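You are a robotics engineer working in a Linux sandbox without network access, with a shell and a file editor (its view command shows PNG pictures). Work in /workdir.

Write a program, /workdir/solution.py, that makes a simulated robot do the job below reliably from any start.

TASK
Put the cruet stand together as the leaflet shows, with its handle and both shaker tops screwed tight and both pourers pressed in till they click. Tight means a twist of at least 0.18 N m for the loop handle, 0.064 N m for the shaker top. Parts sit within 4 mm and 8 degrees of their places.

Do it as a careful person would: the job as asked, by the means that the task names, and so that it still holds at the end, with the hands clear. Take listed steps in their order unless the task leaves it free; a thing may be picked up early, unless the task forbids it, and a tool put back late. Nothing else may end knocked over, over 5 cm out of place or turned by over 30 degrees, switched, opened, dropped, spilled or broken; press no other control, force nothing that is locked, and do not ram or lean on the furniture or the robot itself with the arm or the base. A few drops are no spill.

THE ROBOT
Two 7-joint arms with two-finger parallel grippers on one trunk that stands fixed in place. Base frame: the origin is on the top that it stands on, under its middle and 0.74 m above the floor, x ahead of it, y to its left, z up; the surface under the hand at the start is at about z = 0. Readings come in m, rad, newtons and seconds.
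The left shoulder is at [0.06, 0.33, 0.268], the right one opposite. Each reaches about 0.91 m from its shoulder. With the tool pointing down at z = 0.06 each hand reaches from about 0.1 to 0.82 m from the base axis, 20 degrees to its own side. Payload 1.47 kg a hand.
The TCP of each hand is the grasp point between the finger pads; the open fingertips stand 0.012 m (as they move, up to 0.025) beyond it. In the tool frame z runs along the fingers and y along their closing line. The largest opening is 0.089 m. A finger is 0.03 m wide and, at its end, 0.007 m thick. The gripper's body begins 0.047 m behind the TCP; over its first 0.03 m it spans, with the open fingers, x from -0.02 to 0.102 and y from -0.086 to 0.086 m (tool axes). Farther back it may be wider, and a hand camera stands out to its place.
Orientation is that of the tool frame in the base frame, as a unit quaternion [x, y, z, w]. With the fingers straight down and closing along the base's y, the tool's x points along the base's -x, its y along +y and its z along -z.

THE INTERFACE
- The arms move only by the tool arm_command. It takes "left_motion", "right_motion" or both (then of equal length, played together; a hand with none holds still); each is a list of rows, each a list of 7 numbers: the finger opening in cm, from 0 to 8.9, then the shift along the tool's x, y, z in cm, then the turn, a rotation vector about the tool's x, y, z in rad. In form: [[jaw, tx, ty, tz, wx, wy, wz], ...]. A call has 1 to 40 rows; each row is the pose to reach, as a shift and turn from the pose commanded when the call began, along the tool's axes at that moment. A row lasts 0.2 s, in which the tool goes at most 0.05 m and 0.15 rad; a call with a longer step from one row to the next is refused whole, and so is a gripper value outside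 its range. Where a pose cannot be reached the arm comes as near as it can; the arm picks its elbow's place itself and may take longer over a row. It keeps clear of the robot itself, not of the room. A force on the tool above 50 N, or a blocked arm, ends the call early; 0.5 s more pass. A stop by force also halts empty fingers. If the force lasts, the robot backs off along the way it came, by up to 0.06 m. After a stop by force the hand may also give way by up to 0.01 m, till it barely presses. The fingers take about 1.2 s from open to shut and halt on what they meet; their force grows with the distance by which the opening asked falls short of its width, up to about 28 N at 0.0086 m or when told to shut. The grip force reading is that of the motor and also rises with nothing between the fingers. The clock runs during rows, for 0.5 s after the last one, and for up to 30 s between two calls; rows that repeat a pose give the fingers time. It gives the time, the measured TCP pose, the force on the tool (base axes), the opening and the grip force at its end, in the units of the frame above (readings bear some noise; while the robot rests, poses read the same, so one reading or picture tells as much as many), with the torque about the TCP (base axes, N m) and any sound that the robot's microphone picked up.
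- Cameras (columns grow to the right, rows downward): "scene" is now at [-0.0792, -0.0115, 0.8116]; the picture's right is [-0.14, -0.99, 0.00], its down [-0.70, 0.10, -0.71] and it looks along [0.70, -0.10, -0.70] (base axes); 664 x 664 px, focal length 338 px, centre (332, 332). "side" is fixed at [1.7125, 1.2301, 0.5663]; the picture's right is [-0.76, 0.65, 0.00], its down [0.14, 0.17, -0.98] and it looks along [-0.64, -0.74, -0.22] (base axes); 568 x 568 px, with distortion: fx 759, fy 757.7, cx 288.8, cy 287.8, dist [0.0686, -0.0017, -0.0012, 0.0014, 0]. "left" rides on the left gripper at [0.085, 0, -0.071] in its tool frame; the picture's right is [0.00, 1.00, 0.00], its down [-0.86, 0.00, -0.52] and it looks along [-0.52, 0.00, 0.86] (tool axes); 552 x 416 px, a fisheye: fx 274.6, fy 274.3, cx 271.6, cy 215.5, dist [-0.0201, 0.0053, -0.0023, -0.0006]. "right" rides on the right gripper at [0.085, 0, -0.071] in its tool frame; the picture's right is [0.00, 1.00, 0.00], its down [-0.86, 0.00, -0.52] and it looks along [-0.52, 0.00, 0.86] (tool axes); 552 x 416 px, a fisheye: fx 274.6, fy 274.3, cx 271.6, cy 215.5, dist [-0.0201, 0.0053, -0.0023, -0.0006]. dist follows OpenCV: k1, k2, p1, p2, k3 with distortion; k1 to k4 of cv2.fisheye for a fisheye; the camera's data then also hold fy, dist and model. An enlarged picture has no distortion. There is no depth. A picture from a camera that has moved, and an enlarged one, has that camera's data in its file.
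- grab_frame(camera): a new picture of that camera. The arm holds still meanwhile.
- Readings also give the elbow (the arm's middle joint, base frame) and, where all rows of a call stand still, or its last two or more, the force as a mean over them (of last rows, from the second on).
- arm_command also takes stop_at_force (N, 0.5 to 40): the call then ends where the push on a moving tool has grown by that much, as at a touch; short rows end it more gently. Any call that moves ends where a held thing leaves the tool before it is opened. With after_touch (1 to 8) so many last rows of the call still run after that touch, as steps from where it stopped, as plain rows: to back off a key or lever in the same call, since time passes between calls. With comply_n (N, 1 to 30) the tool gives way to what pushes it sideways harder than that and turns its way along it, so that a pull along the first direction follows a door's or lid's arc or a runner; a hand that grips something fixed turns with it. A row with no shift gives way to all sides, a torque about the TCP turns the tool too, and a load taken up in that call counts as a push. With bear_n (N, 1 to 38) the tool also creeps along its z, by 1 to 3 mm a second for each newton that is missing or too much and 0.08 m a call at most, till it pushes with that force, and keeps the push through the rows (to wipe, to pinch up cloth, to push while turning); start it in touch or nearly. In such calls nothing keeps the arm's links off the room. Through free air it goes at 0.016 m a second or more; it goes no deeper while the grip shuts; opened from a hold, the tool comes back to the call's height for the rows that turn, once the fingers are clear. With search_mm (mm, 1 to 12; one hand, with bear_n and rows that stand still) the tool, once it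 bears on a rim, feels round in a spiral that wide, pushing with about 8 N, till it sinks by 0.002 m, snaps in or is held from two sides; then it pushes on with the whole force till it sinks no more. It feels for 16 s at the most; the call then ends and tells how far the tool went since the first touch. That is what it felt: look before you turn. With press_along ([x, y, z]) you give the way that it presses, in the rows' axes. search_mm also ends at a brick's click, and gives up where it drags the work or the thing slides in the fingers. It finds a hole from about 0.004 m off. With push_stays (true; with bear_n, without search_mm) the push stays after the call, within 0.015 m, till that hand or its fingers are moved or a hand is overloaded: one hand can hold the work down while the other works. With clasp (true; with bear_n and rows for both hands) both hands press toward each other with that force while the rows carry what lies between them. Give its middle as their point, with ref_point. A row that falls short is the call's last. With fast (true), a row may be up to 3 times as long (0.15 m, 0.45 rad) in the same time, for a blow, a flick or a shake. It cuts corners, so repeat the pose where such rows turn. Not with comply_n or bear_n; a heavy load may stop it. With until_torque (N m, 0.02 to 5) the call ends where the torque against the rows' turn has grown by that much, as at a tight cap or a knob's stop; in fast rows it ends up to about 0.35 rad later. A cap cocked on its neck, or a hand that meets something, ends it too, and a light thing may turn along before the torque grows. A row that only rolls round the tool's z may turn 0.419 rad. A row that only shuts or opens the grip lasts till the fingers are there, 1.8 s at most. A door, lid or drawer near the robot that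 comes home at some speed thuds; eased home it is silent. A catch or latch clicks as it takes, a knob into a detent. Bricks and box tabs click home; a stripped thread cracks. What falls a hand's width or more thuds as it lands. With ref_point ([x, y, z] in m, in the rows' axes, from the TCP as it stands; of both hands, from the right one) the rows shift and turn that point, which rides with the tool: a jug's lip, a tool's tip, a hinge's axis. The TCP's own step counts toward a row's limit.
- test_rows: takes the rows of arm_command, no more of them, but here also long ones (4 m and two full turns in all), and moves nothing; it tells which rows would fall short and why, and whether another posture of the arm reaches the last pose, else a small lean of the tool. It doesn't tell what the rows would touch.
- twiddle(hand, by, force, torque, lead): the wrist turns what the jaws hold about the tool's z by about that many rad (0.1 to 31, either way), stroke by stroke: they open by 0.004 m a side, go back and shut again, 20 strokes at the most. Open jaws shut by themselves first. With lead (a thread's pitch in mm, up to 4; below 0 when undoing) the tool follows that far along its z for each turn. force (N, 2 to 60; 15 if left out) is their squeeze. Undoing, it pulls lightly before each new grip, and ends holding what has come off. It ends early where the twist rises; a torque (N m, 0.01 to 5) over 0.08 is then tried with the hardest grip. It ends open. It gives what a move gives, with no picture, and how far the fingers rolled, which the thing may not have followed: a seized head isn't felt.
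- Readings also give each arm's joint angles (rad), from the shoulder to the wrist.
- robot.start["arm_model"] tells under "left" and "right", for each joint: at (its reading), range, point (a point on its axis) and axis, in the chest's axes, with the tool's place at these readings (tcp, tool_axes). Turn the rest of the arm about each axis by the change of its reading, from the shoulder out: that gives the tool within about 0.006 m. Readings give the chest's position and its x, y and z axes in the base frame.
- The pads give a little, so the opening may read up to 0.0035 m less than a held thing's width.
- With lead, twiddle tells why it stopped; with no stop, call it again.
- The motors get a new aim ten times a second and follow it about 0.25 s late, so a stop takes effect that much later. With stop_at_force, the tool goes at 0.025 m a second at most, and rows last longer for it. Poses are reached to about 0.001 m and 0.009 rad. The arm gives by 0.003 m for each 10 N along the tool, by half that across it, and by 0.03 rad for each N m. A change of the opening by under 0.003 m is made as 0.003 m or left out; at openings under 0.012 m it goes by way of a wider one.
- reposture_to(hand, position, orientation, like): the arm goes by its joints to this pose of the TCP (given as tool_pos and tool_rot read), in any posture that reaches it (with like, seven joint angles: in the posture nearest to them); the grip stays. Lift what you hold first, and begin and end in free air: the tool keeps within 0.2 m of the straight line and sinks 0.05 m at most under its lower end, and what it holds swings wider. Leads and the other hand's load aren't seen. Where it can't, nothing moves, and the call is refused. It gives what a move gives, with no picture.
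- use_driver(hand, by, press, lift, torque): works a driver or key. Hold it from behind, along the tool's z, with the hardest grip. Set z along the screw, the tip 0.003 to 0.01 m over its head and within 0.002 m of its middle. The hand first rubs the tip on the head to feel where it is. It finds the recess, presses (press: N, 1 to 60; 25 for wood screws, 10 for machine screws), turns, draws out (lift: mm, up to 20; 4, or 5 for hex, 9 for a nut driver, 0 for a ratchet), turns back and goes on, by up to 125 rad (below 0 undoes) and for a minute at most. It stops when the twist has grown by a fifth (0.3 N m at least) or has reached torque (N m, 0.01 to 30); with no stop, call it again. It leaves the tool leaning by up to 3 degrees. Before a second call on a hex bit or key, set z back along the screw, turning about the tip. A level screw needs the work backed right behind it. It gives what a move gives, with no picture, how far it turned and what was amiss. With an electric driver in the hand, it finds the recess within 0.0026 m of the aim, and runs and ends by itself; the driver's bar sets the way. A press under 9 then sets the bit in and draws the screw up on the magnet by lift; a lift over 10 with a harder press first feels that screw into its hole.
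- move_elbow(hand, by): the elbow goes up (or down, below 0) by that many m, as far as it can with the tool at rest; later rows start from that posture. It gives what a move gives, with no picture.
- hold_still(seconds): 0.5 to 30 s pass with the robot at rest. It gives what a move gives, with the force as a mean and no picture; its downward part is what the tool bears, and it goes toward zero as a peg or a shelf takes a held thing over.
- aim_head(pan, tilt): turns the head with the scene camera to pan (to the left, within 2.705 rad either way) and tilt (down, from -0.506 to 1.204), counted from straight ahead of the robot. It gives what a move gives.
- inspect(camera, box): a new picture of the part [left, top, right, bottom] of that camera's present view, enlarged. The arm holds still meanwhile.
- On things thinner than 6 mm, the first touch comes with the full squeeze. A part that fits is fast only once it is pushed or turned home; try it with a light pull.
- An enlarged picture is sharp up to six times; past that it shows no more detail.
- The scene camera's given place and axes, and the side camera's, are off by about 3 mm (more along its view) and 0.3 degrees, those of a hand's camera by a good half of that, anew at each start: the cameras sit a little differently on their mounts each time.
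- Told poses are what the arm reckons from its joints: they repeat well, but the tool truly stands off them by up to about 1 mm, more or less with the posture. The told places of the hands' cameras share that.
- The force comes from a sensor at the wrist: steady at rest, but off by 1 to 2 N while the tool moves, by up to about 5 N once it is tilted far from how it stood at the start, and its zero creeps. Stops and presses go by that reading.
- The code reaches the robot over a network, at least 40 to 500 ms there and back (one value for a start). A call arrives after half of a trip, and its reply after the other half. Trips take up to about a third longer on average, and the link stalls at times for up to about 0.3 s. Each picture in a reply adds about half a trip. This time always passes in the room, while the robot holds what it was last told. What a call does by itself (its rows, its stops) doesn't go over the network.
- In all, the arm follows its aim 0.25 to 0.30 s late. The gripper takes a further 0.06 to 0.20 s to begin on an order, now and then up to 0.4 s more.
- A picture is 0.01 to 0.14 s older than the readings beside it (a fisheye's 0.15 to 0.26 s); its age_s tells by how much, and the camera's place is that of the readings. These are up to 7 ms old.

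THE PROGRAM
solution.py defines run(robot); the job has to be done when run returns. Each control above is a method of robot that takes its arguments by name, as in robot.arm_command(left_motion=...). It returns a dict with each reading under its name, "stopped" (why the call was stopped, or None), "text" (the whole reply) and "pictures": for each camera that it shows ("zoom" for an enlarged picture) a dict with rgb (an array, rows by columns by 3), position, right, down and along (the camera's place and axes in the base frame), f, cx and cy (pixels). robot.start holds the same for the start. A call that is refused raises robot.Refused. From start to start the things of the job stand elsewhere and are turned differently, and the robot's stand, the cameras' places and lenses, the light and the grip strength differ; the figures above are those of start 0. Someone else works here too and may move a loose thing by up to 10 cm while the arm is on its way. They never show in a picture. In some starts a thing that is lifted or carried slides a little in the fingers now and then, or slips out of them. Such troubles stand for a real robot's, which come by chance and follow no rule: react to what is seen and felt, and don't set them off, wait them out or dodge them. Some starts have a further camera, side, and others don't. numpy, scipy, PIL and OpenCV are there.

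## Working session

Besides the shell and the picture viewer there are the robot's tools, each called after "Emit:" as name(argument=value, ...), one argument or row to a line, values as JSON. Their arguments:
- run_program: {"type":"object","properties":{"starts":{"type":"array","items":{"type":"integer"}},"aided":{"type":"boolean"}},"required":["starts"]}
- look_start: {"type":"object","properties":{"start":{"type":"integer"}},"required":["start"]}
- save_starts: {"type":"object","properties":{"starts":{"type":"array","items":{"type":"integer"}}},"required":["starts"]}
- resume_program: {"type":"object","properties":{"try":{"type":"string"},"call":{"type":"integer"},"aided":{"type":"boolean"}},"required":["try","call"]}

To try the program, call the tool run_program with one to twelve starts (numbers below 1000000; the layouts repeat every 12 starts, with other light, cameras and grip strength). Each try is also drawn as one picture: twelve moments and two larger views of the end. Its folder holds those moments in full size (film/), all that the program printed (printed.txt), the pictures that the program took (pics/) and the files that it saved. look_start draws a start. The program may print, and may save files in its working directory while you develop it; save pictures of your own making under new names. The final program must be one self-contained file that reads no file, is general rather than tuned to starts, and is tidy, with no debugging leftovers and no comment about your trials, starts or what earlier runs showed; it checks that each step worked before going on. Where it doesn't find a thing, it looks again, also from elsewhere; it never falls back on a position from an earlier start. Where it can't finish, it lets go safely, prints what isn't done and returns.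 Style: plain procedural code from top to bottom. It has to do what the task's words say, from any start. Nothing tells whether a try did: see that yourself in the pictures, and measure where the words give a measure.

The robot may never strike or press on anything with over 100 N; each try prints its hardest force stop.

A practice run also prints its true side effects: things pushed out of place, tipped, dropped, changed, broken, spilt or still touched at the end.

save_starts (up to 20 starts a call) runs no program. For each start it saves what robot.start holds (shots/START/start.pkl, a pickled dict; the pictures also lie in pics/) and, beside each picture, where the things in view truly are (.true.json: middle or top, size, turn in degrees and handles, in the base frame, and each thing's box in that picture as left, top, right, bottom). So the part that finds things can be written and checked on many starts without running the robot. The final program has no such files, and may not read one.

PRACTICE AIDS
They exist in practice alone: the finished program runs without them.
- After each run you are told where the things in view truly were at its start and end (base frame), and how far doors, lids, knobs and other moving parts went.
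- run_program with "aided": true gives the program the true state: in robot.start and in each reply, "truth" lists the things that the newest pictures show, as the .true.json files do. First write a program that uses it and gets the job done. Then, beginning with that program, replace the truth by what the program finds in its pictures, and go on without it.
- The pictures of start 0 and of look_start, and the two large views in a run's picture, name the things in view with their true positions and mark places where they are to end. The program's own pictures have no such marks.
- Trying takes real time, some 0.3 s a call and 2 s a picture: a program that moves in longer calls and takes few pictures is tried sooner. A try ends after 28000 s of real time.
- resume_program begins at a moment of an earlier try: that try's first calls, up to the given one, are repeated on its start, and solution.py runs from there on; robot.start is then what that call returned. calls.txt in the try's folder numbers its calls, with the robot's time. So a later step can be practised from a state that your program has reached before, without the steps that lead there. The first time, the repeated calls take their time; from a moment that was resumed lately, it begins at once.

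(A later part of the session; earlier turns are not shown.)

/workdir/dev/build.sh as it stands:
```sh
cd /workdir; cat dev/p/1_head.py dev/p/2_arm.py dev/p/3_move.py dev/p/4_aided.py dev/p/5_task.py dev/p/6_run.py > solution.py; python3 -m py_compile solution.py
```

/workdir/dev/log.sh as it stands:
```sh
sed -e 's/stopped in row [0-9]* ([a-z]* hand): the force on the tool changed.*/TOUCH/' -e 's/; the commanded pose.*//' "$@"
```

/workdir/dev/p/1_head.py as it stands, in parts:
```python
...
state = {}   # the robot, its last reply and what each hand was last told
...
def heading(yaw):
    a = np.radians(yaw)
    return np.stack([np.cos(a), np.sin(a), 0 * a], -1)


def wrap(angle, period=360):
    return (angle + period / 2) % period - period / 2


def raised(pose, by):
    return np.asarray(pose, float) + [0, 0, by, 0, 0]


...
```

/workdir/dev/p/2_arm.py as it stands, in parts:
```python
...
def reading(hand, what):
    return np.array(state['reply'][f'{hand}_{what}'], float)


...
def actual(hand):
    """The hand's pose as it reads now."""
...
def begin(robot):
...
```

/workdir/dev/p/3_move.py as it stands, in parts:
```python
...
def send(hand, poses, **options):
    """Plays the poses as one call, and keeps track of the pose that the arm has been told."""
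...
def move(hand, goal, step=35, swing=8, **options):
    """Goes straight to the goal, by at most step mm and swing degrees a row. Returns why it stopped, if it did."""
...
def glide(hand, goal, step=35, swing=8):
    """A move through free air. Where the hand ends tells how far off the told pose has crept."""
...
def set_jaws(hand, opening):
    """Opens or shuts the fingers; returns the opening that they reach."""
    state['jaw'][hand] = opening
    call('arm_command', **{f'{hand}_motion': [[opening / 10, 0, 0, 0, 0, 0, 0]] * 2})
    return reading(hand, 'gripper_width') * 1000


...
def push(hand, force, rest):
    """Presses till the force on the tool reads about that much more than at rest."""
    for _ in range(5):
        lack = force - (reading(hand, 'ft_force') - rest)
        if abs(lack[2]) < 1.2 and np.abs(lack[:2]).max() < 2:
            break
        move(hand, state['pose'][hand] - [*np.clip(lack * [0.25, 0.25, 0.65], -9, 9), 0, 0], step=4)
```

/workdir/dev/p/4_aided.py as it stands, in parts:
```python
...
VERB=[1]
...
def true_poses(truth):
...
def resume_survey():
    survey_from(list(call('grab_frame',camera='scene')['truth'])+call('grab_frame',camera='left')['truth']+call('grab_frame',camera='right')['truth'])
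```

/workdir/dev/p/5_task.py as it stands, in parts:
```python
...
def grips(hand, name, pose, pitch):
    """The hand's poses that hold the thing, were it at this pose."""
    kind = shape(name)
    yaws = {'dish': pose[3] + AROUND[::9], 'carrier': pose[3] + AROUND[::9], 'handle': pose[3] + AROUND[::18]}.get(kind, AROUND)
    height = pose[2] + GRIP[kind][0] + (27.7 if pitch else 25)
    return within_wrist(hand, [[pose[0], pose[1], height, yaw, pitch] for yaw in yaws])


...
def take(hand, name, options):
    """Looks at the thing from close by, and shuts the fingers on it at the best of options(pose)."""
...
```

Emit:
resume_program(
  try="020_start4",
  call=280,
  aided=true,
)

```text
start 4: the program ran to its end; ended at 807 s after 225 calls; force stops 0; side effects: none; picture: runs/022_start4/film.png
truly, at the start (base frame, m): cruet stand dish middle [0.627, -0.084, 0.044], turned -78.0 degrees; ring carrier middle [0.467, -0.416, 0.038], turned 93.0 degrees; oil cruet middle [0.619, -0.353, 0.059], turned 93.0 degrees; vinegar cruet middle [0.447, 0.105, 0.059], turned 90.0 degrees; salt shaker middle [0.547, 0.105, 0.035], turned 90.0 degrees; pepper shaker middle [0.623, -0.433, 0.035], turned 93.0 degrees; toothpick holder middle [0.637, 0.1, 0.038], turned 90.0 degrees; loop handle middle [0.566, -0.511, 0.052], turned 93.0 degrees; pourer middle [0.485, 0.283, 0.016], turned -39.0 degrees; pourer middle [0.657, 0.176, 0.016], turned 58.0 degrees; shaker top middle [0.591, 0.345, 0.009], turned -152.0 degrees; shaker top middle [0.556, 0.157, 0.013], turned -49.0 degrees; cruet leaflet middle [0.219, -0.264, 0.133], turned 91.0 degrees; right cruet tray middle [0.547, 0.175, 0.008], turned 90.0 degrees
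truly, at the end (base frame, m): cruet stand dish middle [0.5, -0.069, 0.044], turned -80.0 degrees; ring carrier middle [0.499, -0.061, 0.04], turned -170.0 degrees; oil cruet middle [0.619, -0.354, 0.059], turned 93.0 degrees; vinegar cruet middle [0.447, 0.105, 0.059], turned 90.0 degrees; salt shaker middle [0.543, -0.035, 0.037], turned -46.0 degrees; pepper shaker middle [0.45, -0.05, 0.037], turned -56.0 degrees; toothpick holder middle [0.491, -0.018, 0.04], turned -50.0 degrees; loop handle middle [0.5, -0.069, 0.122], turned -157.0 degrees; pourer middle [0.484, 0.281, 0.016], turned -122.0 degrees; pourer middle [0.659, 0.175, 0.016], turned -31.0 degrees; shaker top middle [0.543, -0.035, 0.065], turned -118.0 degrees; shaker top middle [0.556, 0.157, 0.013], turned -49.0 degrees; right cruet tray middle [0.547, 0.175, 0.008], turned 90.0 degrees; cruet leaflet middle [0.219, -0.264, 0.133], turned 91.0 degrees; left cruet tray middle [0.522, -0.433, 0.01], turned 93.0 degrees
ule> l [541.7, -36.0, 103.3, 89.7, 30.2] F[-0.4, 1.0, 0.4] T0.01 w21.6 g0 stopped in row 6 (left hand): the force on the tool changed by as much as was asked; the commanded pose now lies on the row's line, as far along as the tool got
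touch 22 [541.7 -36.  103.3  89.7  30.2]
still 32 [0.01, 0.01, 0.01, 0.01, 0.01, 0.01] mean 0.01 [-1.9, 0.7, 30.9] [540.6 -36.6 101.9  90.1  31.3] w 21.6 g 6.7
dome 22 32 [0.04, 0.05, 0.08, 0.07, 0.06, 0.07, 0.07, 0.09, 0.06, 0.01] mean 0.061 [-2.7, -3.4, 30.1] [535.5 -39.6 100.9  39.9  30.7] w 20.7 g 4.8
   relax [0.05, 0.05, 0.02, 0.04]
725 run<<module> l [534.9, -38.7, 115.2, 40.1, 30.1] F[0.5, 0.3, 0.0] T0.02 w22.4 g0 stopped in row 3 (left hand): the held thing left the tool; the commanded pose is now the measured one
      [('dish', [499.0, -70.0, 0.0, -80.0]), ('salt', [542.0, -36.0, 6.0, 12.0]), ('top', [542.0, -36.0, 56.0, -60.0])]
735 run<<module> l [541.8, -36.9, 100.5, 90.2, 30.0] F[0.4, 0.7, 0.5] T0.0 w26.3 g0 stopped in row 7 (left hand): the force on the tool changed by as much as was asked; the commanded pose now lies on the row's line, as far along as the tool got
touch 26 [541.8 -36.9 100.5  90.2  30. ]
still 32 [0.03, -0.01, -0.01, 0.0, 0.0, 0.0] mean -0.002 [-0.9, -0.7, 19.9] [542.5 -38.5  71.3  90.   30.7] w 31.099999999999998 g 17.0
dome 26 32 [0.06, 0.06, 0.07, 0.07, 0.06, 0.13, 0.13, 0.08, 0.1, 0.09] mean 0.094 [-1.6, -0.4, 18.0] [540.7 -37.6  69.3  40.1  30.3] w 31.6 g 17.7
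   relax [0.0, 0.03, 0.02, 0.02]
      [('dish', [499.0, -69.0, 0.0, -80.0]), ('salt', [541.0, -35.0, 6.0, -36.0]), ('top', [541.0, -35.0, 56.0, -108.0])]
775 run<<module> l [542.1, -35.9, 103.6, 89.8, 30.1] F[-0.3, 0.5, 0.4] T0.04 w16.8 g0 stopped in row 6 (left hand): the force on the tool changed by as much as was asked; the commanded pose now lies on the row's line, as far along as the tool got
touch 17 [542.1 -35.9 103.6  89.8  30.1]
still 32 [0.0, 0.0, 0.0, -0.02, 0.01, 0.01] mean 0.0 [-1.5, 0.4, 31.0] [541.8 -36.7 102.8  90.   31. ] w 14.8 g 4.6
dome 17 32 [0.17, 0.06, 0.09, 0.1, 0.11, 0.15, 0.09, 0.1, 0.08, 0.06] mean 0.099 [-1.8, -1.2, 30.6] [538.8 -38.  102.9  40.   30.4] w 14.0 g 2.0
   relax [0.01, 0.03, 0.0, 0.0]
805 run<<module> l [539.0, -37.3, 117.7, 39.8, 30.1] F[0.5, 0.3, -0.1] T0.02 w17.1 g0 stopped in row 3 (left hand): the held thing left the tool; the commanded pose is now the measured one
      [('dish', [500.0, -69.0, 0.0, -80.0]), ('salt', [543.0, -35.0, 6.0, -46.0]), ('top', [543.0, -35.0, 56.0, -118.0])]
```

```bash
cd /workdir; sh dev/log.sh runs/022_start4/printed.txt | cut -c1-220
```

```text
free [0.03, 0.01, 0.01, 0.02, 0.01, 0.05, 0.03, 0.06, 0.01, 0.04] mean 0.031 [-0.0, -0.1, -0.0] [541.9 -36.   88.3  40.   29.9] w 40.0 g 0.1
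still 6 [0.01, 0.03, 0.03, 0.03, 0.02, 0.01] mean 0.022 [-0.3, -0.1, 5.5] [541.6 -36.3  88.1  89.9  30.2] w 31.9 g 28.0
grip 6 [0.06, 0.04, 0.08, 0.06, 0.08, 0.05, 0.02, 0.06, 0.06, 0.07] mean 0.057 [-0.3, -0.2, 5.4] [541.5 -36.6  88.1  39.9  30. ] w 31.6 g 28.6
   relax [0.06, 0.04, 0.03, 0.03]
still 12 [0.02, 0.02, 0.02, 0.0, 0.01, 0.0] mean 0.008 [-0.7, 0.7, 12.3] [542.  -36.8  88.   89.8  30.4] w 31.6 g 27.5
grip 12 [0.09, 0.09, 0.07, 0.07, 0.08, 0.07, 0.08, 0.1, 0.08, 0.11] mean 0.084 [-0.0, 0.2, 12.7] [542.2 -36.6  87.7  40.2  30. ] w 31.6 g 27.9
   relax [0.04, 0.06, 0.04, 0.04]
still 16 [0.02, 0.01, 0.0, 0.03, -0.01, 0.02] mean 0.01 [-1.4, 1.0, 15.0] [542.7 -36.9  87.4  89.9  30.7] w 31.6 g 28.1
grip 16 [0.07, 0.12, 0.12, 0.07, 0.06, 0.09, 0.08, 0.11, 0.07, 0.1] mean 0.083 [0.2, 0.0, 15.1] [542.5 -36.5  86.7  40.4  30. ] w 31.9 g 28.0
   relax [0.02, 0.02, 0.02, 0.02]
      [('dish', [500.0, -71.0, 0.0, -81.0]), ('salt', [541.0, -38.0, 6.0, 63.0]), ('top', [541.0, -38.0, 56.0, -9.0])]
656 run<<module> l [542.1, -36.7, 102.4, 90.0, 30.0] F[-0.6, 1.0, 0.9] T0.02 w22.1 g0 TOUCH
touch 22 [542.1 -36.7 102.4  90.   30. ]
still 20 [0.01, 0.01, 0.03, 0.02, 0.02, 0.01] mean 0.02 [0.1, 1.4, 16.5] [542.1 -35.8  86.9  89.8  30.8] w 31.6 g 26.3
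dome 22 20 [0.08, 0.07, 0.08, 0.08, 0.14, 0.09, 0.12, 0.1, 0.1, 0.15] mean 0.111 [3.1, -0.8, 13.6] [543.5 -35.1  84.7  40.4  30. ] w 31.6 g 25.4
   relax [0.04, 0.05, 0.03, 0.04]
      [('dish', [498.0, -70.0, 0.0, -80.0]), ('salt', [540.0, -37.0, 6.0, 20.0]), ('top', [540.0, -37.0, 56.0, -52.0])]
695 run<<module> l [541.7, -36.0, 103.3, 89.7, 30.2] F[-0.4, 1.0, 0.4] T0.01 w21.6 g0 TOUCH
touch 22 [541.7 -36.  103.3  89.7  30.2]
still 32 [0.01, 0.01, 0.01, 0.01, 0.01, 0.01] mean 0.01 [-1.9, 0.7, 30.9] [540.6 -36.6 101.9  90.1  31.3] w 21.6 g 6.7
dome 22 32 [0.04, 0.05, 0.08, 0.07, 0.06, 0.07, 0.07, 0.09, 0.06, 0.01] mean 0.061 [-2.7, -3.4, 30.1] [535.5 -39.6 100.9  39.9  30.7] w 20.7 g 4.8
   relax [0.05, 0.05, 0.02, 0.04]
725 run<<module> l [534.9, -38.7, 115.2, 40.1, 30.1] F[0.5, 0.3, 0.0] T0.02 w22.4 g0 stopped in row 3 (left hand): the held thing left the tool
      [('dish', [499.0, -70.0, 0.0, -80.0]), ('salt', [542.0, -36.0, 6.0, 12.0]), ('top', [542.0, -36.0, 56.0, -60.0])]
735 run<<module> l [541.8, -36.9, 100.5, 90.2, 30.0] F[0.4, 0.7, 0.5] T0.0 w26.3 g0 TOUCH
touch 26 [541.8 -36.9 100.5  90.2  30. ]
still 32 [0.03, -0.01, -0.01, 0.0, 0.0, 0.0] mean -0.002 [-0.9, -0.7, 19.9] [542.5 -38.5  71.3  90.   30.7] w 31.099999999999998 g 17.0
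dome 26 32 [0.06, 0.06, 0.07, 0.07, 0.06, 0.13, 0.13, 0.08, 0.1, 0.09] mean 0.094 [-1.6, -0.4, 18.0] [540.7 -37.6  69.3  40.1  30.3] w 31.6 g 17.7
   relax [0.0, 0.03, 0.02, 0.02]
      [('dish', [499.0, -69.0, 0.0, -80.0]), ('salt', [541.0, -35.0, 6.0, -36.0]), ('top', [541.0, -35.0, 56.0, -108.0])]
775 run<<module> l [542.1, -35.9, 103.6, 89.8, 30.1] F[-0.3, 0.5, 0.4] T0.04 w16.8 g0 TOUCH
touch 17 [542.1 -35.9 103.6  89.8  30.1]
still 32 [0.0, 0.0, 0.0, -0.02, 0.01, 0.01] mean 0.0 [-1.5, 0.4, 31.0] [541.8 -36.7 102.8  90.   31. ] w 14.8 g 4.6
dome 17 32 [0.17, 0.06, 0.09, 0.1, 0.11, 0.15, 0.09, 0.1, 0.08, 0.06] mean 0.099 [-1.8, -1.2, 30.6] [538.8 -38.  102.9  40.   30.4] w 14.0 g 2.0
   relax [0.01, 0.03, 0.0, 0.0]
805 run<<module> l [539.0, -37.3, 117.7, 39.8, 30.1] F[0.5, 0.3, -0.1] T0.02 w17.1 g0 stopped in row 3 (left hand): the held thing left the tool
      [('dish', [500.0, -69.0, 0.0, -80.0]), ('salt', [543.0, -35.0, 6.0, -46.0]), ('top', [543.0, -35.0, 56.0, -118.0])]
```

```bash
cd /workdir; cat > dev/p/6_run.py <<'E'
def run(robot):
    begin(robot)
    resume_survey()
    hand='left'
    goal=state['pose'][hand].copy(); goal[3:]=95,30; goal[2]=90
    global call
    call=_call
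    def find():
        T=true_poses(call('grab_frame',camera='scene')['truth'])
        p=[p for n,p,c in T if n=='salt'][0]; goal[:2]=p[:2]+[0.7,0.5]
        return [(n,p[:4].round().tolist()) for n,p,c in T if n in('salt','top','dish') and p[1]<50]
    glide(hand,goal); rest=reading(hand,'ft_force')
    for thr in (0.02,0.03,0.04):
        glide(hand,goal); s=move(hand,goal-[0,0,0,50,0],swing=4,until_torque=thr); print('free',thr,bool(s),actual(hand)[3].round())
    for down,side in ((13,(0,0)),(13,(0,7)),(13,(0,-7)),(13,(7,0)),(13,(-7,0))):
        for thr in (0.13,0.11,0.09,0.075,0.06):
            glide(hand,goal); set_jaws(hand,0); push(hand,[0,0,down],rest)
            shift=heading(70)*side[0]+heading(160)*side[1]
            move(hand,state['pose'][hand]+[*shift*0.6,-12,0],swing=4)
            F0=reading(hand,'ft_force')-rest
            s=move(hand,state['pose'][hand]+[*shift*0.4,-36,0]-[0,0,1,0,0],swing=4,until_torque=0) if 0 else None
            move(hand,state['pose'][hand]+[0,0,0,0,0]); call('hold_still',seconds=1.5); T0=reading(hand,'ft_torque')[2]
            s=move(hand,state['pose'][hand]+[*shift*0.4,-36,0]-[0,0,1,0,0],swing=4,until_torque=thr)
            print(down,side,thr,bool(s),'T0',T0,'T',reading(hand,'ft_torque')[2],F0.round(1),(reading(hand,'ft_force')-rest).round(1),actual(hand).round(1))
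            move(hand,raised(actual(hand),-1)); set_jaws(hand,40); f=find()
            if s: break
        print('   ',f)
E
sh dev/build.sh
```

```text
(no output)
```

Emit:
resume_program(
  try="020_start4",
  call=280,
  aided=true,
)

```text
start 4: the program ran to its end; ended at 643 s after 69 calls; force stops 0; side effects: none; picture: runs/023_start4/film.png
truly, at the start (base frame, m): cruet stand dish middle [0.627, -0.084, 0.044], turned -78.0 degrees; ring carrier middle [0.467, -0.416, 0.038], turned 93.0 degrees; oil cruet middle [0.619, -0.353, 0.059], turned 93.0 degrees; vinegar cruet middle [0.447, 0.105, 0.059], turned 90.0 degrees; salt shaker middle [0.547, 0.105, 0.035], turned 90.0 degrees; pepper shaker middle [0.623, -0.433, 0.035], turned 93.0 degrees; toothpick holder middle [0.637, 0.1, 0.038], turned 90.0 degrees; loop handle middle [0.566, -0.511, 0.052], turned 93.0 degrees; pourer middle [0.485, 0.283, 0.016], turned -39.0 degrees; pourer middle [0.657, 0.176, 0.016], turned 58.0 degrees; shaker top middle [0.591, 0.345, 0.009], turned -152.0 degrees; shaker top middle [0.556, 0.157, 0.013], turned -49.0 degrees; cruet leaflet middle [0.219, -0.264, 0.133], turned 91.0 degrees; right cruet tray middle [0.547, 0.175, 0.008], turned 90.0 degrees
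truly, at the end (base frame, m): cruet stand dish middle [0.501, -0.071, 0.044], turned -81.0 degrees; ring carrier middle [0.499, -0.063, 0.04], turned -171.0 degrees; oil cruet middle [0.619, -0.354, 0.059], turned 93.0 degrees; vinegar cruet middle [0.447, 0.105, 0.059], turned 90.0 degrees; salt shaker middle [0.544, -0.039, 0.037], turned 116.0 degrees; pepper shaker middle [0.45, -0.051, 0.037], turned -57.0 degrees; toothpick holder middle [0.493, -0.02, 0.04], turned -51.0 degrees; loop handle middle [0.501, -0.071, 0.122], turned -158.0 degrees; pourer middle [0.484, 0.281, 0.016], turned -122.0 degrees; pourer middle [0.659, 0.175, 0.016], turned -31.0 degrees; shaker top middle [0.544, -0.039, 0.065], turned 44.0 degrees; shaker top middle [0.556, 0.157, 0.013], turned -49.0 degrees; right cruet tray middle [0.547, 0.175, 0.008], turned 90.0 degrees; cruet leaflet middle [0.219, -0.264, 0.133], turned 91.0 degrees; left cruet tray middle [0.522, -0.433, 0.01], turned 93.0 degrees
free 0.02 False 45.0
free 0.03 False 45.0
free 0.04 False 45.0
13 (0, 0) 0.13 True T0 0.04 T 0.03 [ 1.1  0.5 12.1] [0.3 0.6 1. ] [541.9 -36.9  89.3  69.1  30.2]
    [('dish', [500.0, -71.0, 0.0, -81.0]), ('salt', [542.0, -38.0, 6.0, -175.0]), ('top', [542.0, -38.0, 56.0, 113.0])]
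13 (0, 7) 0.13 True T0 0.02 T 0.03 [ 3.8 -2.9  9.2] [ 0.9 -0.1  0.3] [540.7 -36.3  89.6  72.5  30.2]
    [('dish', [500.0, -71.0, 0.0, -81.0]), ('salt', [541.0, -37.0, 6.0, 164.0]), ('top', [541.0, -37.0, 56.0, 92.0])]
13 (0, -7) 0.13 True T0 0.05 T 0.04 [-5.   4.2 13. ] [-0.3 -0.1  0.8] [544.  -37.7  88.7  80.8  30.1]
    [('dish', [500.0, -71.0, 0.0, -81.0]), ('salt', [544.0, -38.0, 6.0, 153.0]), ('top', [544.0, -38.0, 56.0, 81.0])]
13 (7, 0) 0.13 True T0 0.02 T 0.04 [-1.6 -3.6 11.3] [-0.1 -0.6  0.3] [543.6 -35.6  89.8  76.9  30.9]
    [('dish', [500.0, -71.0, 0.0, -81.0]), ('salt', [543.0, -37.0, 6.0, 136.0]), ('top', [543.0, -37.0, 56.0, 64.0])]
13 (-7, 0) 0.13 True T0 0.01 T -0.02 [-0.4  4.7 13.4] [-0.1  0.7  1.3] [543.6 -38.7  89.   75.   30. ]
    [('dish', [501.0, -71.0, 0.0, -81.0]), ('salt', [544.0, -39.0, 6.0, 116.0]), ('top', [544.0, -39.0, 56.0, 44.0])]
```

```bash
cd /workdir; sh dev/log.sh runs/023_start4/printed.txt | cut -c1-220
```

```text
free 0.02 False 45.0
free 0.03 False 45.0
free 0.04 False 45.0
13 (0, 0) 0.13 True T0 0.04 T 0.03 [ 1.1  0.5 12.1] [0.3 0.6 1. ] [541.9 -36.9  89.3  69.1  30.2]
    [('dish', [500.0, -71.0, 0.0, -81.0]), ('salt', [542.0, -38.0, 6.0, -175.0]), ('top', [542.0, -38.0, 56.0, 113.0])]
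13 (0, 7) 0.13 True T0 0.02 T 0.03 [ 3.8 -2.9  9.2] [ 0.9 -0.1  0.3] [540.7 -36.3  89.6  72.5  30.2]
    [('dish', [500.0, -71.0, 0.0, -81.0]), ('salt', [541.0, -37.0, 6.0, 164.0]), ('top', [541.0, -37.0, 56.0, 92.0])]
13 (0, -7) 0.13 True T0 0.05 T 0.04 [-5.   4.2 13. ] [-0.3 -0.1  0.8] [544.  -37.7  88.7  80.8  30.1]
    [('dish', [500.0, -71.0, 0.0, -81.0]), ('salt', [544.0, -38.0, 6.0, 153.0]), ('top', [544.0, -38.0, 56.0, 81.0])]
13 (7, 0) 0.13 True T0 0.02 T 0.04 [-1.6 -3.6 11.3] [-0.1 -0.6  0.3] [543.6 -35.6  89.8  76.9  30.9]
    [('dish', [500.0, -71.0, 0.0, -81.0]), ('salt', [543.0, -37.0, 6.0, 136.0]), ('top', [543.0, -37.0, 56.0, 64.0])]
13 (-7, 0) 0.13 True T0 0.01 T -0.02 [-0.4  4.7 13.4] [-0.1  0.7  1.3] [543.6 -38.7  89.   75.   30. ]
    [('dish', [501.0, -71.0, 0.0, -81.0]), ('salt', [544.0, -39.0, 6.0, 116.0]), ('top', [544.0, -39.0, 56.0, 44.0])]
```

```bash
cd /workdir; cat > dev/p/6_run.py <<'E'
def run(robot):
    begin(robot)
    resume_survey()
    hand='left'
    goal=state['pose'][hand].copy(); goal[3:]=95,30; goal[2]=90
    global call
    call=_call
    def find():
        T=true_poses(call('grab_frame',camera='scene')['truth'])
        p=[p for n,p,c in T if n=='salt'][0]; goal[:2]=p[:2]+[0.7,0.5]
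        return [p[:4].round().tolist() for n,p,c in T if n in('salt','top') and p[1]<50]
    glide(hand,goal); rest=reading(hand,'ft_force')
    for down,swing in ((13,4),(6,4),(0,4),(13,1)):
        for thr in (0.3,0.22,0.17,0.13,0.10,0.07,0.05,0.03):
            glide(hand,goal); set_jaws(hand,0); push(hand,[0,0,down],rest)
            F0=reading(hand,'ft_force')-rest; y0=actual(hand)[3]
            s=move(hand,state['pose'][hand]+[0,0,0,-30,0],swing=swing,until_torque=thr)
            T=reading(hand,'ft_torque')[2]; F=(reading(hand,'ft_force')-rest).round(1); y=actual(hand)[3]-y0
            move(hand,raised(actual(hand),-1)); set_jaws(hand,40); f=find()
            print(down,swing,thr,'T',T,F0.round(1),F,round(y,1),f,s and s[:130])
            if s: break
E
sh dev/build.sh
```

```text
(no output)
```

Emit:
resume_program(
  try="020_start4",
  call=280,
  aided=true,
)

```text
start 4: the program ran to its end; ended at 838 s after 187 calls; force stops 0; side effects: none; picture: runs/024_start4/film.png
truly, at the start (base frame, m): cruet stand dish middle [0.627, -0.084, 0.044], turned -78.0 degrees; ring carrier middle [0.467, -0.416, 0.038], turned 93.0 degrees; oil cruet middle [0.619, -0.353, 0.059], turned 93.0 degrees; vinegar cruet middle [0.447, 0.105, 0.059], turned 90.0 degrees; salt shaker middle [0.547, 0.105, 0.035], turned 90.0 degrees; pepper shaker middle [0.623, -0.433, 0.035], turned 93.0 degrees; toothpick holder middle [0.637, 0.1, 0.038], turned 90.0 degrees; loop handle middle [0.566, -0.511, 0.052], turned 93.0 degrees; pourer middle [0.485, 0.283, 0.016], turned -39.0 degrees; pourer middle [0.657, 0.176, 0.016], turned 58.0 degrees; shaker top middle [0.591, 0.345, 0.009], turned -152.0 degrees; shaker top middle [0.556,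 0.157, 0.013], turned -49.0 degrees; cruet leaflet middle [0.219, -0.264, 0.133], turned 91.0 degrees; right cruet tray middle [0.547, 0.175, 0.008], turned 90.0 degrees
truly, at the end (base frame, m): cruet stand dish middle [0.502, -0.071, 0.044], turned -82.0 degrees; ring carrier middle [0.501, -0.063, 0.04], turned -172.0 degrees; oil cruet middle [0.619, -0.354, 0.059], turned 93.0 degrees; vinegar cruet middle [0.447, 0.105, 0.059], turned 90.0 degrees; salt shaker middle [0.546, -0.038, 0.037], turned -43.0 degrees; pepper shaker middle [0.452, -0.05, 0.037], turned -58.0 degrees; toothpick holder middle [0.495, -0.02, 0.04], turned -51.0 degrees; loop handle middle [0.502, -0.071, 0.122], turned -158.0 degrees; pourer middle [0.484, 0.281, 0.016], turned -122.0 degrees; pourer middle [0.659, 0.175, 0.016], turned -31.0 degrees; shaker top middle [0.546, -0.038, 0.065], turned -115.0 degrees; shaker top middle [0.556, 0.157, 0.013], turned -49.0 degrees; right cruet tray middle [0.547, 0.175, 0.008], turned 90.0 degrees; cruet leaflet middle [0.219, -0.264, 0.133], turned 91.0 degrees; left cruet tray middle [0.522, -0.433, 0.01], turned 93.0 degrees
ed; the commanded pose is now the measured one
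6 4 0.3 T 0.08 [-1.3  1.2  6.1] [-1.7 -0.3  6.2] -29.7 [[544.0, -37.0, 6.0, 86.0], [544.0, -37.0, 56.0, 14.0]] None
6 4 0.22 T 0.06 [-1.3  0.8  6.2] [-1.8  0.7  6.1] -29.8 [[543.0, -37.0, 6.0, 56.0], [543.0, -37.0, 56.0, -16.0]] None
6 4 0.17 T 0.03 [-1.4  1.1  6.3] [0.6 0.5 5.6] -29.5 [[544.0, -38.0, 6.0, 26.0], [544.0, -38.0, 56.0, -46.0]] None
6 4 0.13 T 0.07 [-1.6  1.5  6. ] [-0.2  1.   6.1] -29.7 [[545.0, -38.0, 6.0, -3.0], [545.0, -38.0, 56.0, -75.0]] None
6 4 0.1 T 0.03 [-1.   0.5  5.8] [-1.7  1.   5.6] -30.3 [[545.0, -37.0, 6.0, -34.0], [545.0, -37.0, 56.0, -106.0]] None
6 4 0.07 T 0.02 [-0.7 -0.4  5.7] [-1.1  0.7  6.2] -29.7 [[545.0, -37.0, 6.0, -63.0], [545.0, -37.0, 56.0, -135.0]] None
6 4 0.05 T 0.01 [-1.4  0.8  6.1] [-0.4 -1.4  0.6] -23.2 [[545.0, -37.0, 6.0, -86.0], [545.0, -37.0, 56.0, -158.0]] stopped in row 8 (left hand): the torque grew by the amount asked; the commanded pose is now the measured one
0 4 0.3 T 0.02 [ 0.  -0.5  0.5] [-0.5 -0.7  0. ] -30.1 [[545.0, -38.0, 6.0, -116.0], [545.0, -38.0, 56.0, 172.0]] None
0 4 0.22 T 0.01 [ 0.4 -0.3  0.3] [-0.2 -0.6  0.2] -30.1 [[545.0, -37.0, 6.0, -146.0], [545.0, -37.0, 56.0, 142.0]] None
0 4 0.17 T -0.02 [-0.8 -0.8  0.4] [ 0.9 -0.2  0.2] -29.8 [[545.0, -37.0, 6.0, -175.0], [545.0, -37.0, 56.0, 113.0]] None
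0 4 0.13 T 0.03 [-0.7 -0.6  1.1] [-0.4 -0.4  3. ] -29.9 [[544.0, -37.0, 6.0, 155.0], [544.0, -37.0, 56.0, 83.0]] None
0 4 0.1 T 0.03 [ 0.6 -0.1  0.1] [-0.1 -0.5  0.4] -30.2 [[544.0, -37.0, 6.0, 125.0], [544.0, -37.0, 56.0, 53.0]] None
0 4 0.07 T 0.0 [ 0.6  0.  -0.2] [ 0.5 -0.2  0.3] -30.0 [[544.0, -37.0, 6.0, 95.0], [544.0, -37.0, 56.0, 23.0]] None
0 4 0.05 T 0.02 [ 0.8 -0.3  0.1] [0.5 0.3 0. ] -30.0 [[544.0, -37.0, 6.0, 65.0], [544.0, -37.0, 56.0, -7.0]] None
0 4 0.03 T 0.01 [ 0.5 -0.4  0.1] [0.8 0.4 0.4] -29.7 [[544.0, -37.0, 6.0, 35.0], [544.0, -37.0, 56.0, -37.0]] None
13 1 0.3 T 0.03 [-1.6  1.4 12.8] [-0.5 -0.8  9.5] -29.6 [[545.0, -38.0, 6.0, 13.0], [545.0, -38.0, 56.0, -59.0]] None
13 1 0.22 T 0.01 [-0.8 -0.9 12.4] [-0.3 -0.2 11.3] -29.9 [[546.0, -38.0, 6.0, -12.0], [546.0, -38.0, 56.0, -84.0]] None
13 1 0.17 T 0.06 [-1.1 -0.9 12.8] [-1.   1.2 11.6] -29.8 [[546.0, -38.0, 6.0, -40.0], [546.0, -38.0, 56.0, -112.0]] None
13 1 0.13 T -0.03 [ 0.2  0.1 12.2] [0.5 0.1 1.1] -3.3 [[546.0, -38.0, 6.0, -43.0], [546.0, -38.0, 56.0, -115.0]] stopped in row 5 (left hand): the torque grew by the amount asked; the commanded pose is now the measured one
```

```bash
cd /workdir; sh dev/log.sh runs/024_start4/printed.txt | head -5| cut -c1-220; grep -n "until_torque\|twiddle" -r runs/01[0-8]*/solution.py | cut -c1-160 | head -12
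```

```text
13 4 0.3 T 0.07 [-1.   1.5 12.1] [ 0.8 -0.9 12.4] -30.0 [[542.0, -38.0, 6.0, -179.0], [542.0, -38.0, 56.0, 109.0]] None
13 4 0.22 T 0.05 [-1.5  1.5 13.9] [ 0.1  1.3 12.6] -30.0 [[544.0, -38.0, 6.0, 151.0], [544.0, -38.0, 56.0, 80.0]] None
13 4 0.17 T 0.06 [-1.1 -0.2 12. ] [ 0.4 -0.3 12.5] -29.6 [[544.0, -37.0, 6.0, 123.0], [544.0, -37.0, 56.0, 51.0]] None
13 4 0.13 T 0.03 [-1.9  0.7 12.5] [-0.6 -1.2  0.6] -11.2 [[544.0, -37.0, 6.0, 116.0], [544.0, -37.0, 56.0, 44.0]] stopped in row 5 (left hand): the torque grew by the amount asked
6 4 0.3 T 0.08 [-1.3  1.2  6.1] [-1.7 -0.3  6.2] -29.7 [[544.0, -37.0, 6.0, 86.0], [544.0, -37.0, 56.0, 14.0]] None
runs/011_start3/solution.py:83:        r=spin(h,np.pi,0.15,until_torque=0.1)
```

```bash
cd /workdir; cat > dev/p/6_run.py <<'E'
def run(robot):
    begin(robot)
    resume_survey()
    hand='left'; VERB[0]=0
    goal=state['pose'][hand].copy(); goal[3]=80
    glide(hand,goal); glide(hand,raised(goal,130))
    def rel():
        T={n:p for n,p,c in true_poses(call('grab_frame',camera='scene')['truth'])}
        return 'dish',T['dish'][3],'handle-carrier',wrap(T['handle'][3]-T['carrier'][3],180),'carrier-dish',wrap(T['carrier'][3]-T['dish'][3],90),'z',T['handle'][2]
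    print(rel())
    take(hand,'handle',lambda pose: grips(hand,'handle',pose,0)-[0,0,0,3,0])
    rest=reading(hand,'ft_force'); print(rel(),reading(hand,'ft_torque')[2])
    for down,n in((-4,8),(0,8),(8,8),(16,10),(24,12)):
        push(hand,[0,0,down],rest); T=[]
        for k in range(n):
            send(hand,[state['pose'][hand]-[0,0,0,2.5,0]]); T.append(float(reading(hand,'ft_torque')[2]))
        print(down,T,(reading(hand,'ft_force')-rest).round(1),actual(hand).round(1),'w',reading(hand,'gripper_width')*1000,rel(),reading(hand,'ft_torque')[2])
    push(hand,[0,0,0],rest); print(rel())
    set_jaws(hand,40); print(rel())
    set_jaws(hand,0); push(hand,[0,0,16],rest); T=[]
    for k in range(14):
        send(hand,[state['pose'][hand]+[0,0,0,1.5,0]]); T.append(float(reading(hand,'ft_torque')[2]))
    print('undo',T,rel())
E
sh dev/build.sh
```

```text
(no output)
```

Emit:
resume_program(
  try="020_start4",
  call=280,
  aided=true,
)

```text
start 4: the program ran to its end; ended at 657 s after 108 calls; force stops 0; side effects: cruet handle is still touched; picture: runs/025_start4/film.png
truly, at the start (base frame, m): cruet stand dish middle [0.627, -0.084, 0.044], turned -78.0 degrees; ring carrier middle [0.467, -0.416, 0.038], turned 93.0 degrees; oil cruet middle [0.619, -0.353, 0.059], turned 93.0 degrees; vinegar cruet middle [0.447, 0.105, 0.059], turned 90.0 degrees; salt shaker middle [0.547, 0.105, 0.035], turned 90.0 degrees; pepper shaker middle [0.623, -0.433, 0.035], turned 93.0 degrees; toothpick holder middle [0.637, 0.1, 0.038], turned 90.0 degrees; loop handle middle [0.566, -0.511, 0.052], turned 93.0 degrees; pourer middle [0.485, 0.283, 0.016], turned -39.0 degrees; pourer middle [0.657, 0.176, 0.016], turned 58.0 degrees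; shaker top middle [0.591, 0.345, 0.009], turned -152.0 degrees; shaker top middle [0.556, 0.157, 0.013], turned -49.0 degrees; cruet leaflet middle [0.219, -0.264, 0.133], turned 91.0 degrees; right cruet tray middle [0.547, 0.175, 0.008], turned 90.0 degrees
truly, at the end (base frame, m): cruet stand dish middle [0.5, -0.071, 0.044], turned -129.0 degrees; ring carrier middle [0.506, -0.065, 0.04], turned 141.0 degrees; oil cruet middle [0.619, -0.354, 0.059], turned 93.0 degrees; vinegar cruet middle [0.447, 0.105, 0.059], turned 90.0 degrees; salt shaker middle [0.553, -0.079, 0.037], turned 163.0 degrees; pepper shaker middle [0.481, -0.02, 0.037], turned -103.0 degrees; toothpick holder middle [0.533, -0.03, 0.04], turned -98.0 degrees; loop handle middle [0.5, -0.071, 0.122], turned 101.0 degrees; pourer middle [0.484, 0.281, 0.016], turned -122.0 degrees; pourer middle [0.659, 0.175, 0.016], turned -31.0 degrees; shaker top middle [0.553, -0.079, 0.065], turned 91.0 degrees; shaker top middle [0.556, 0.157, 0.013], turned -49.0 degrees; right cruet tray middle [0.547, 0.175, 0.008], turned 90.0 degrees; cruet leaflet middle [0.219, -0.264, 0.133], turned 91.0 degrees; left cruet tray middle [0.522, -0.433, 0.01], turned 93.0 degrees
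('dish', np.float64(-81.0), 'handle-carrier', np.float64(14.0), 'carrier-dish', np.float64(0.0), 'z', np.float64(74.0))
   take handle [500.0, -71.0, 150.0, 200.0, 0.0] 40.0
   LOOK handle [500.0, -71.0, 74.0, -157.0, 0.0]
('dish', np.float64(-81.0), 'handle-carrier', np.float64(11.0), 'carrier-dish', np.float64(0.0), 'z', np.float64(74.0)) 0.08
-4 [0.03, -0.01, 0.01, 0.09, 0.0, 0.06, -0.03, 0.1] [ 2.9 -1.5 -7.3] [499.4 -70.7 150.6 180.    0. ] w 8.1 ('dish', np.float64(-98.0), 'handle-carrier', np.float64(8.0), 'carrier-dish', np.float64(0.0), 'z', np.float64(74.0)) 0.1
0 [0.21, 0.22, 0.29, 0.31, 0.36, 0.45, 0.49, 0.54] [0.4 0.  2.6] [ 5.006e+02 -7.090e+01  1.504e+02  1.608e+02  1.000e-01] w 8.1 ('dish', np.float64(-99.0), 'handle-carrier', np.float64(-10.0), 'carrier-dish', np.float64(0.0), 'z', np.float64(74.0)) 0.54
8 [0.59, 0.66, 0.71, 0.75, 0.79, 0.81, 0.84, 0.64] [2.3 0.6 9. ] [ 5.020e+02 -7.090e+01  1.504e+02  1.412e+02  5.000e-01] w 10.1 ('dish', np.float64(-103.0), 'handle-carrier', np.float64(-24.0), 'carrier-dish', np.float64(0.0), 'z', np.float64(74.0)) 0.64
16 [0.78, 0.88, 0.88, 0.88, 0.92, 0.92, 0.94, 1.04, 0.81, 1.05] [ 2.  -1.5 12.7] [502.9 -71.  148.6 116.9   0.7] w 16.0 ('dish', np.float64(-108.0), 'handle-carrier', np.float64(-30.0), 'carrier-dish', np.float64(0.0), 'z', np.float64(74.0)) 1.05
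24 [0.91, 0.98, 1.07, 1.14, 1.23, 0.98, 0.91, 1.11, 0.79, 0.88, 0.82, 0.96] [-0.7 -2.3 14.9] [501.1 -71.7 135.1  86.4   0.6] w 16.5 ('dish', np.float64(-127.0), 'handle-carrier', np.float64(-40.0), 'carrier-dish', np.float64(0.0), 'z', np.float64(74.0)) 0.96
('dish', np.float64(-129.0), 'handle-carrier', np.float64(-41.0), 'carrier-dish', np.float64(0.0), 'z', np.float64(74.0))
('dish', np.float64(-129.0), 'handle-carrier', np.float64(-41.0), 'carrier-dish', np.float64(0.0), 'z', np.float64(74.0))
undo [-0.09, -0.17, -0.19, -0.17, -0.17, -0.16, -0.14, -0.13, -0.04, -0.1, -0.1, -0.09, -0.07, -0.06] ('dish', np.float64(-129.0), 'handle-carrier', np.float64(-40.0), 'carrier-dish', np.float64(0.0), 'z', np.float64(74.0))
```

```bash
cd /workdir; sh dev/log.sh runs/025_start4/printed.txt | sed 's/np.float64//g' | head -8| cut -c1-320
```

```text
('dish', (-81.0), 'handle-carrier', (14.0), 'carrier-dish', (0.0), 'z', (74.0))
   take handle [500.0, -71.0, 150.0, 200.0, 0.0] 40.0
   LOOK handle [500.0, -71.0, 74.0, -157.0, 0.0]
('dish', (-81.0), 'handle-carrier', (11.0), 'carrier-dish', (0.0), 'z', (74.0)) 0.08
-4 [0.03, -0.01, 0.01, 0.09, 0.0, 0.06, -0.03, 0.1] [ 2.9 -1.5 -7.3] [499.4 -70.7 150.6 180.    0. ] w 8.1 ('dish', (-98.0), 'handle-carrier', (8.0), 'carrier-dish', (0.0), 'z', (74.0)) 0.1
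0 [0.21, 0.22, 0.29, 0.31, 0.36, 0.45, 0.49, 0.54] [0.4 0.  2.6] [ 5.006e+02 -7.090e+01  1.504e+02  1.608e+02  1.000e-01] w 8.1 ('dish', (-99.0), 'handle-carrier', (-10.0), 'carrier-dish', (0.0), 'z', (74.0)) 0.54
8 [0.59, 0.66, 0.71, 0.75, 0.79, 0.81, 0.84, 0.64] [2.3 0.6 9. ] [ 5.020e+02 -7.090e+01  1.504e+02  1.412e+02  5.000e-01] w 10.1 ('dish', (-103.0), 'handle-carrier', (-24.0), 'carrier-dish', (0.0), 'z', (74.0)) 0.64
16 [0.78, 0.88, 0.88, 0.88, 0.92, 0.92, 0.94, 1.04, 0.81, 1.05] [ 2.  -1.5 12.7] [502.9 -71.  148.6 116.9   0.7] w 16.0 ('dish', (-108.0), 'handle-carrier', (-30.0), 'carrier-dish', (0.0), 'z', (74.0)) 1.05
```

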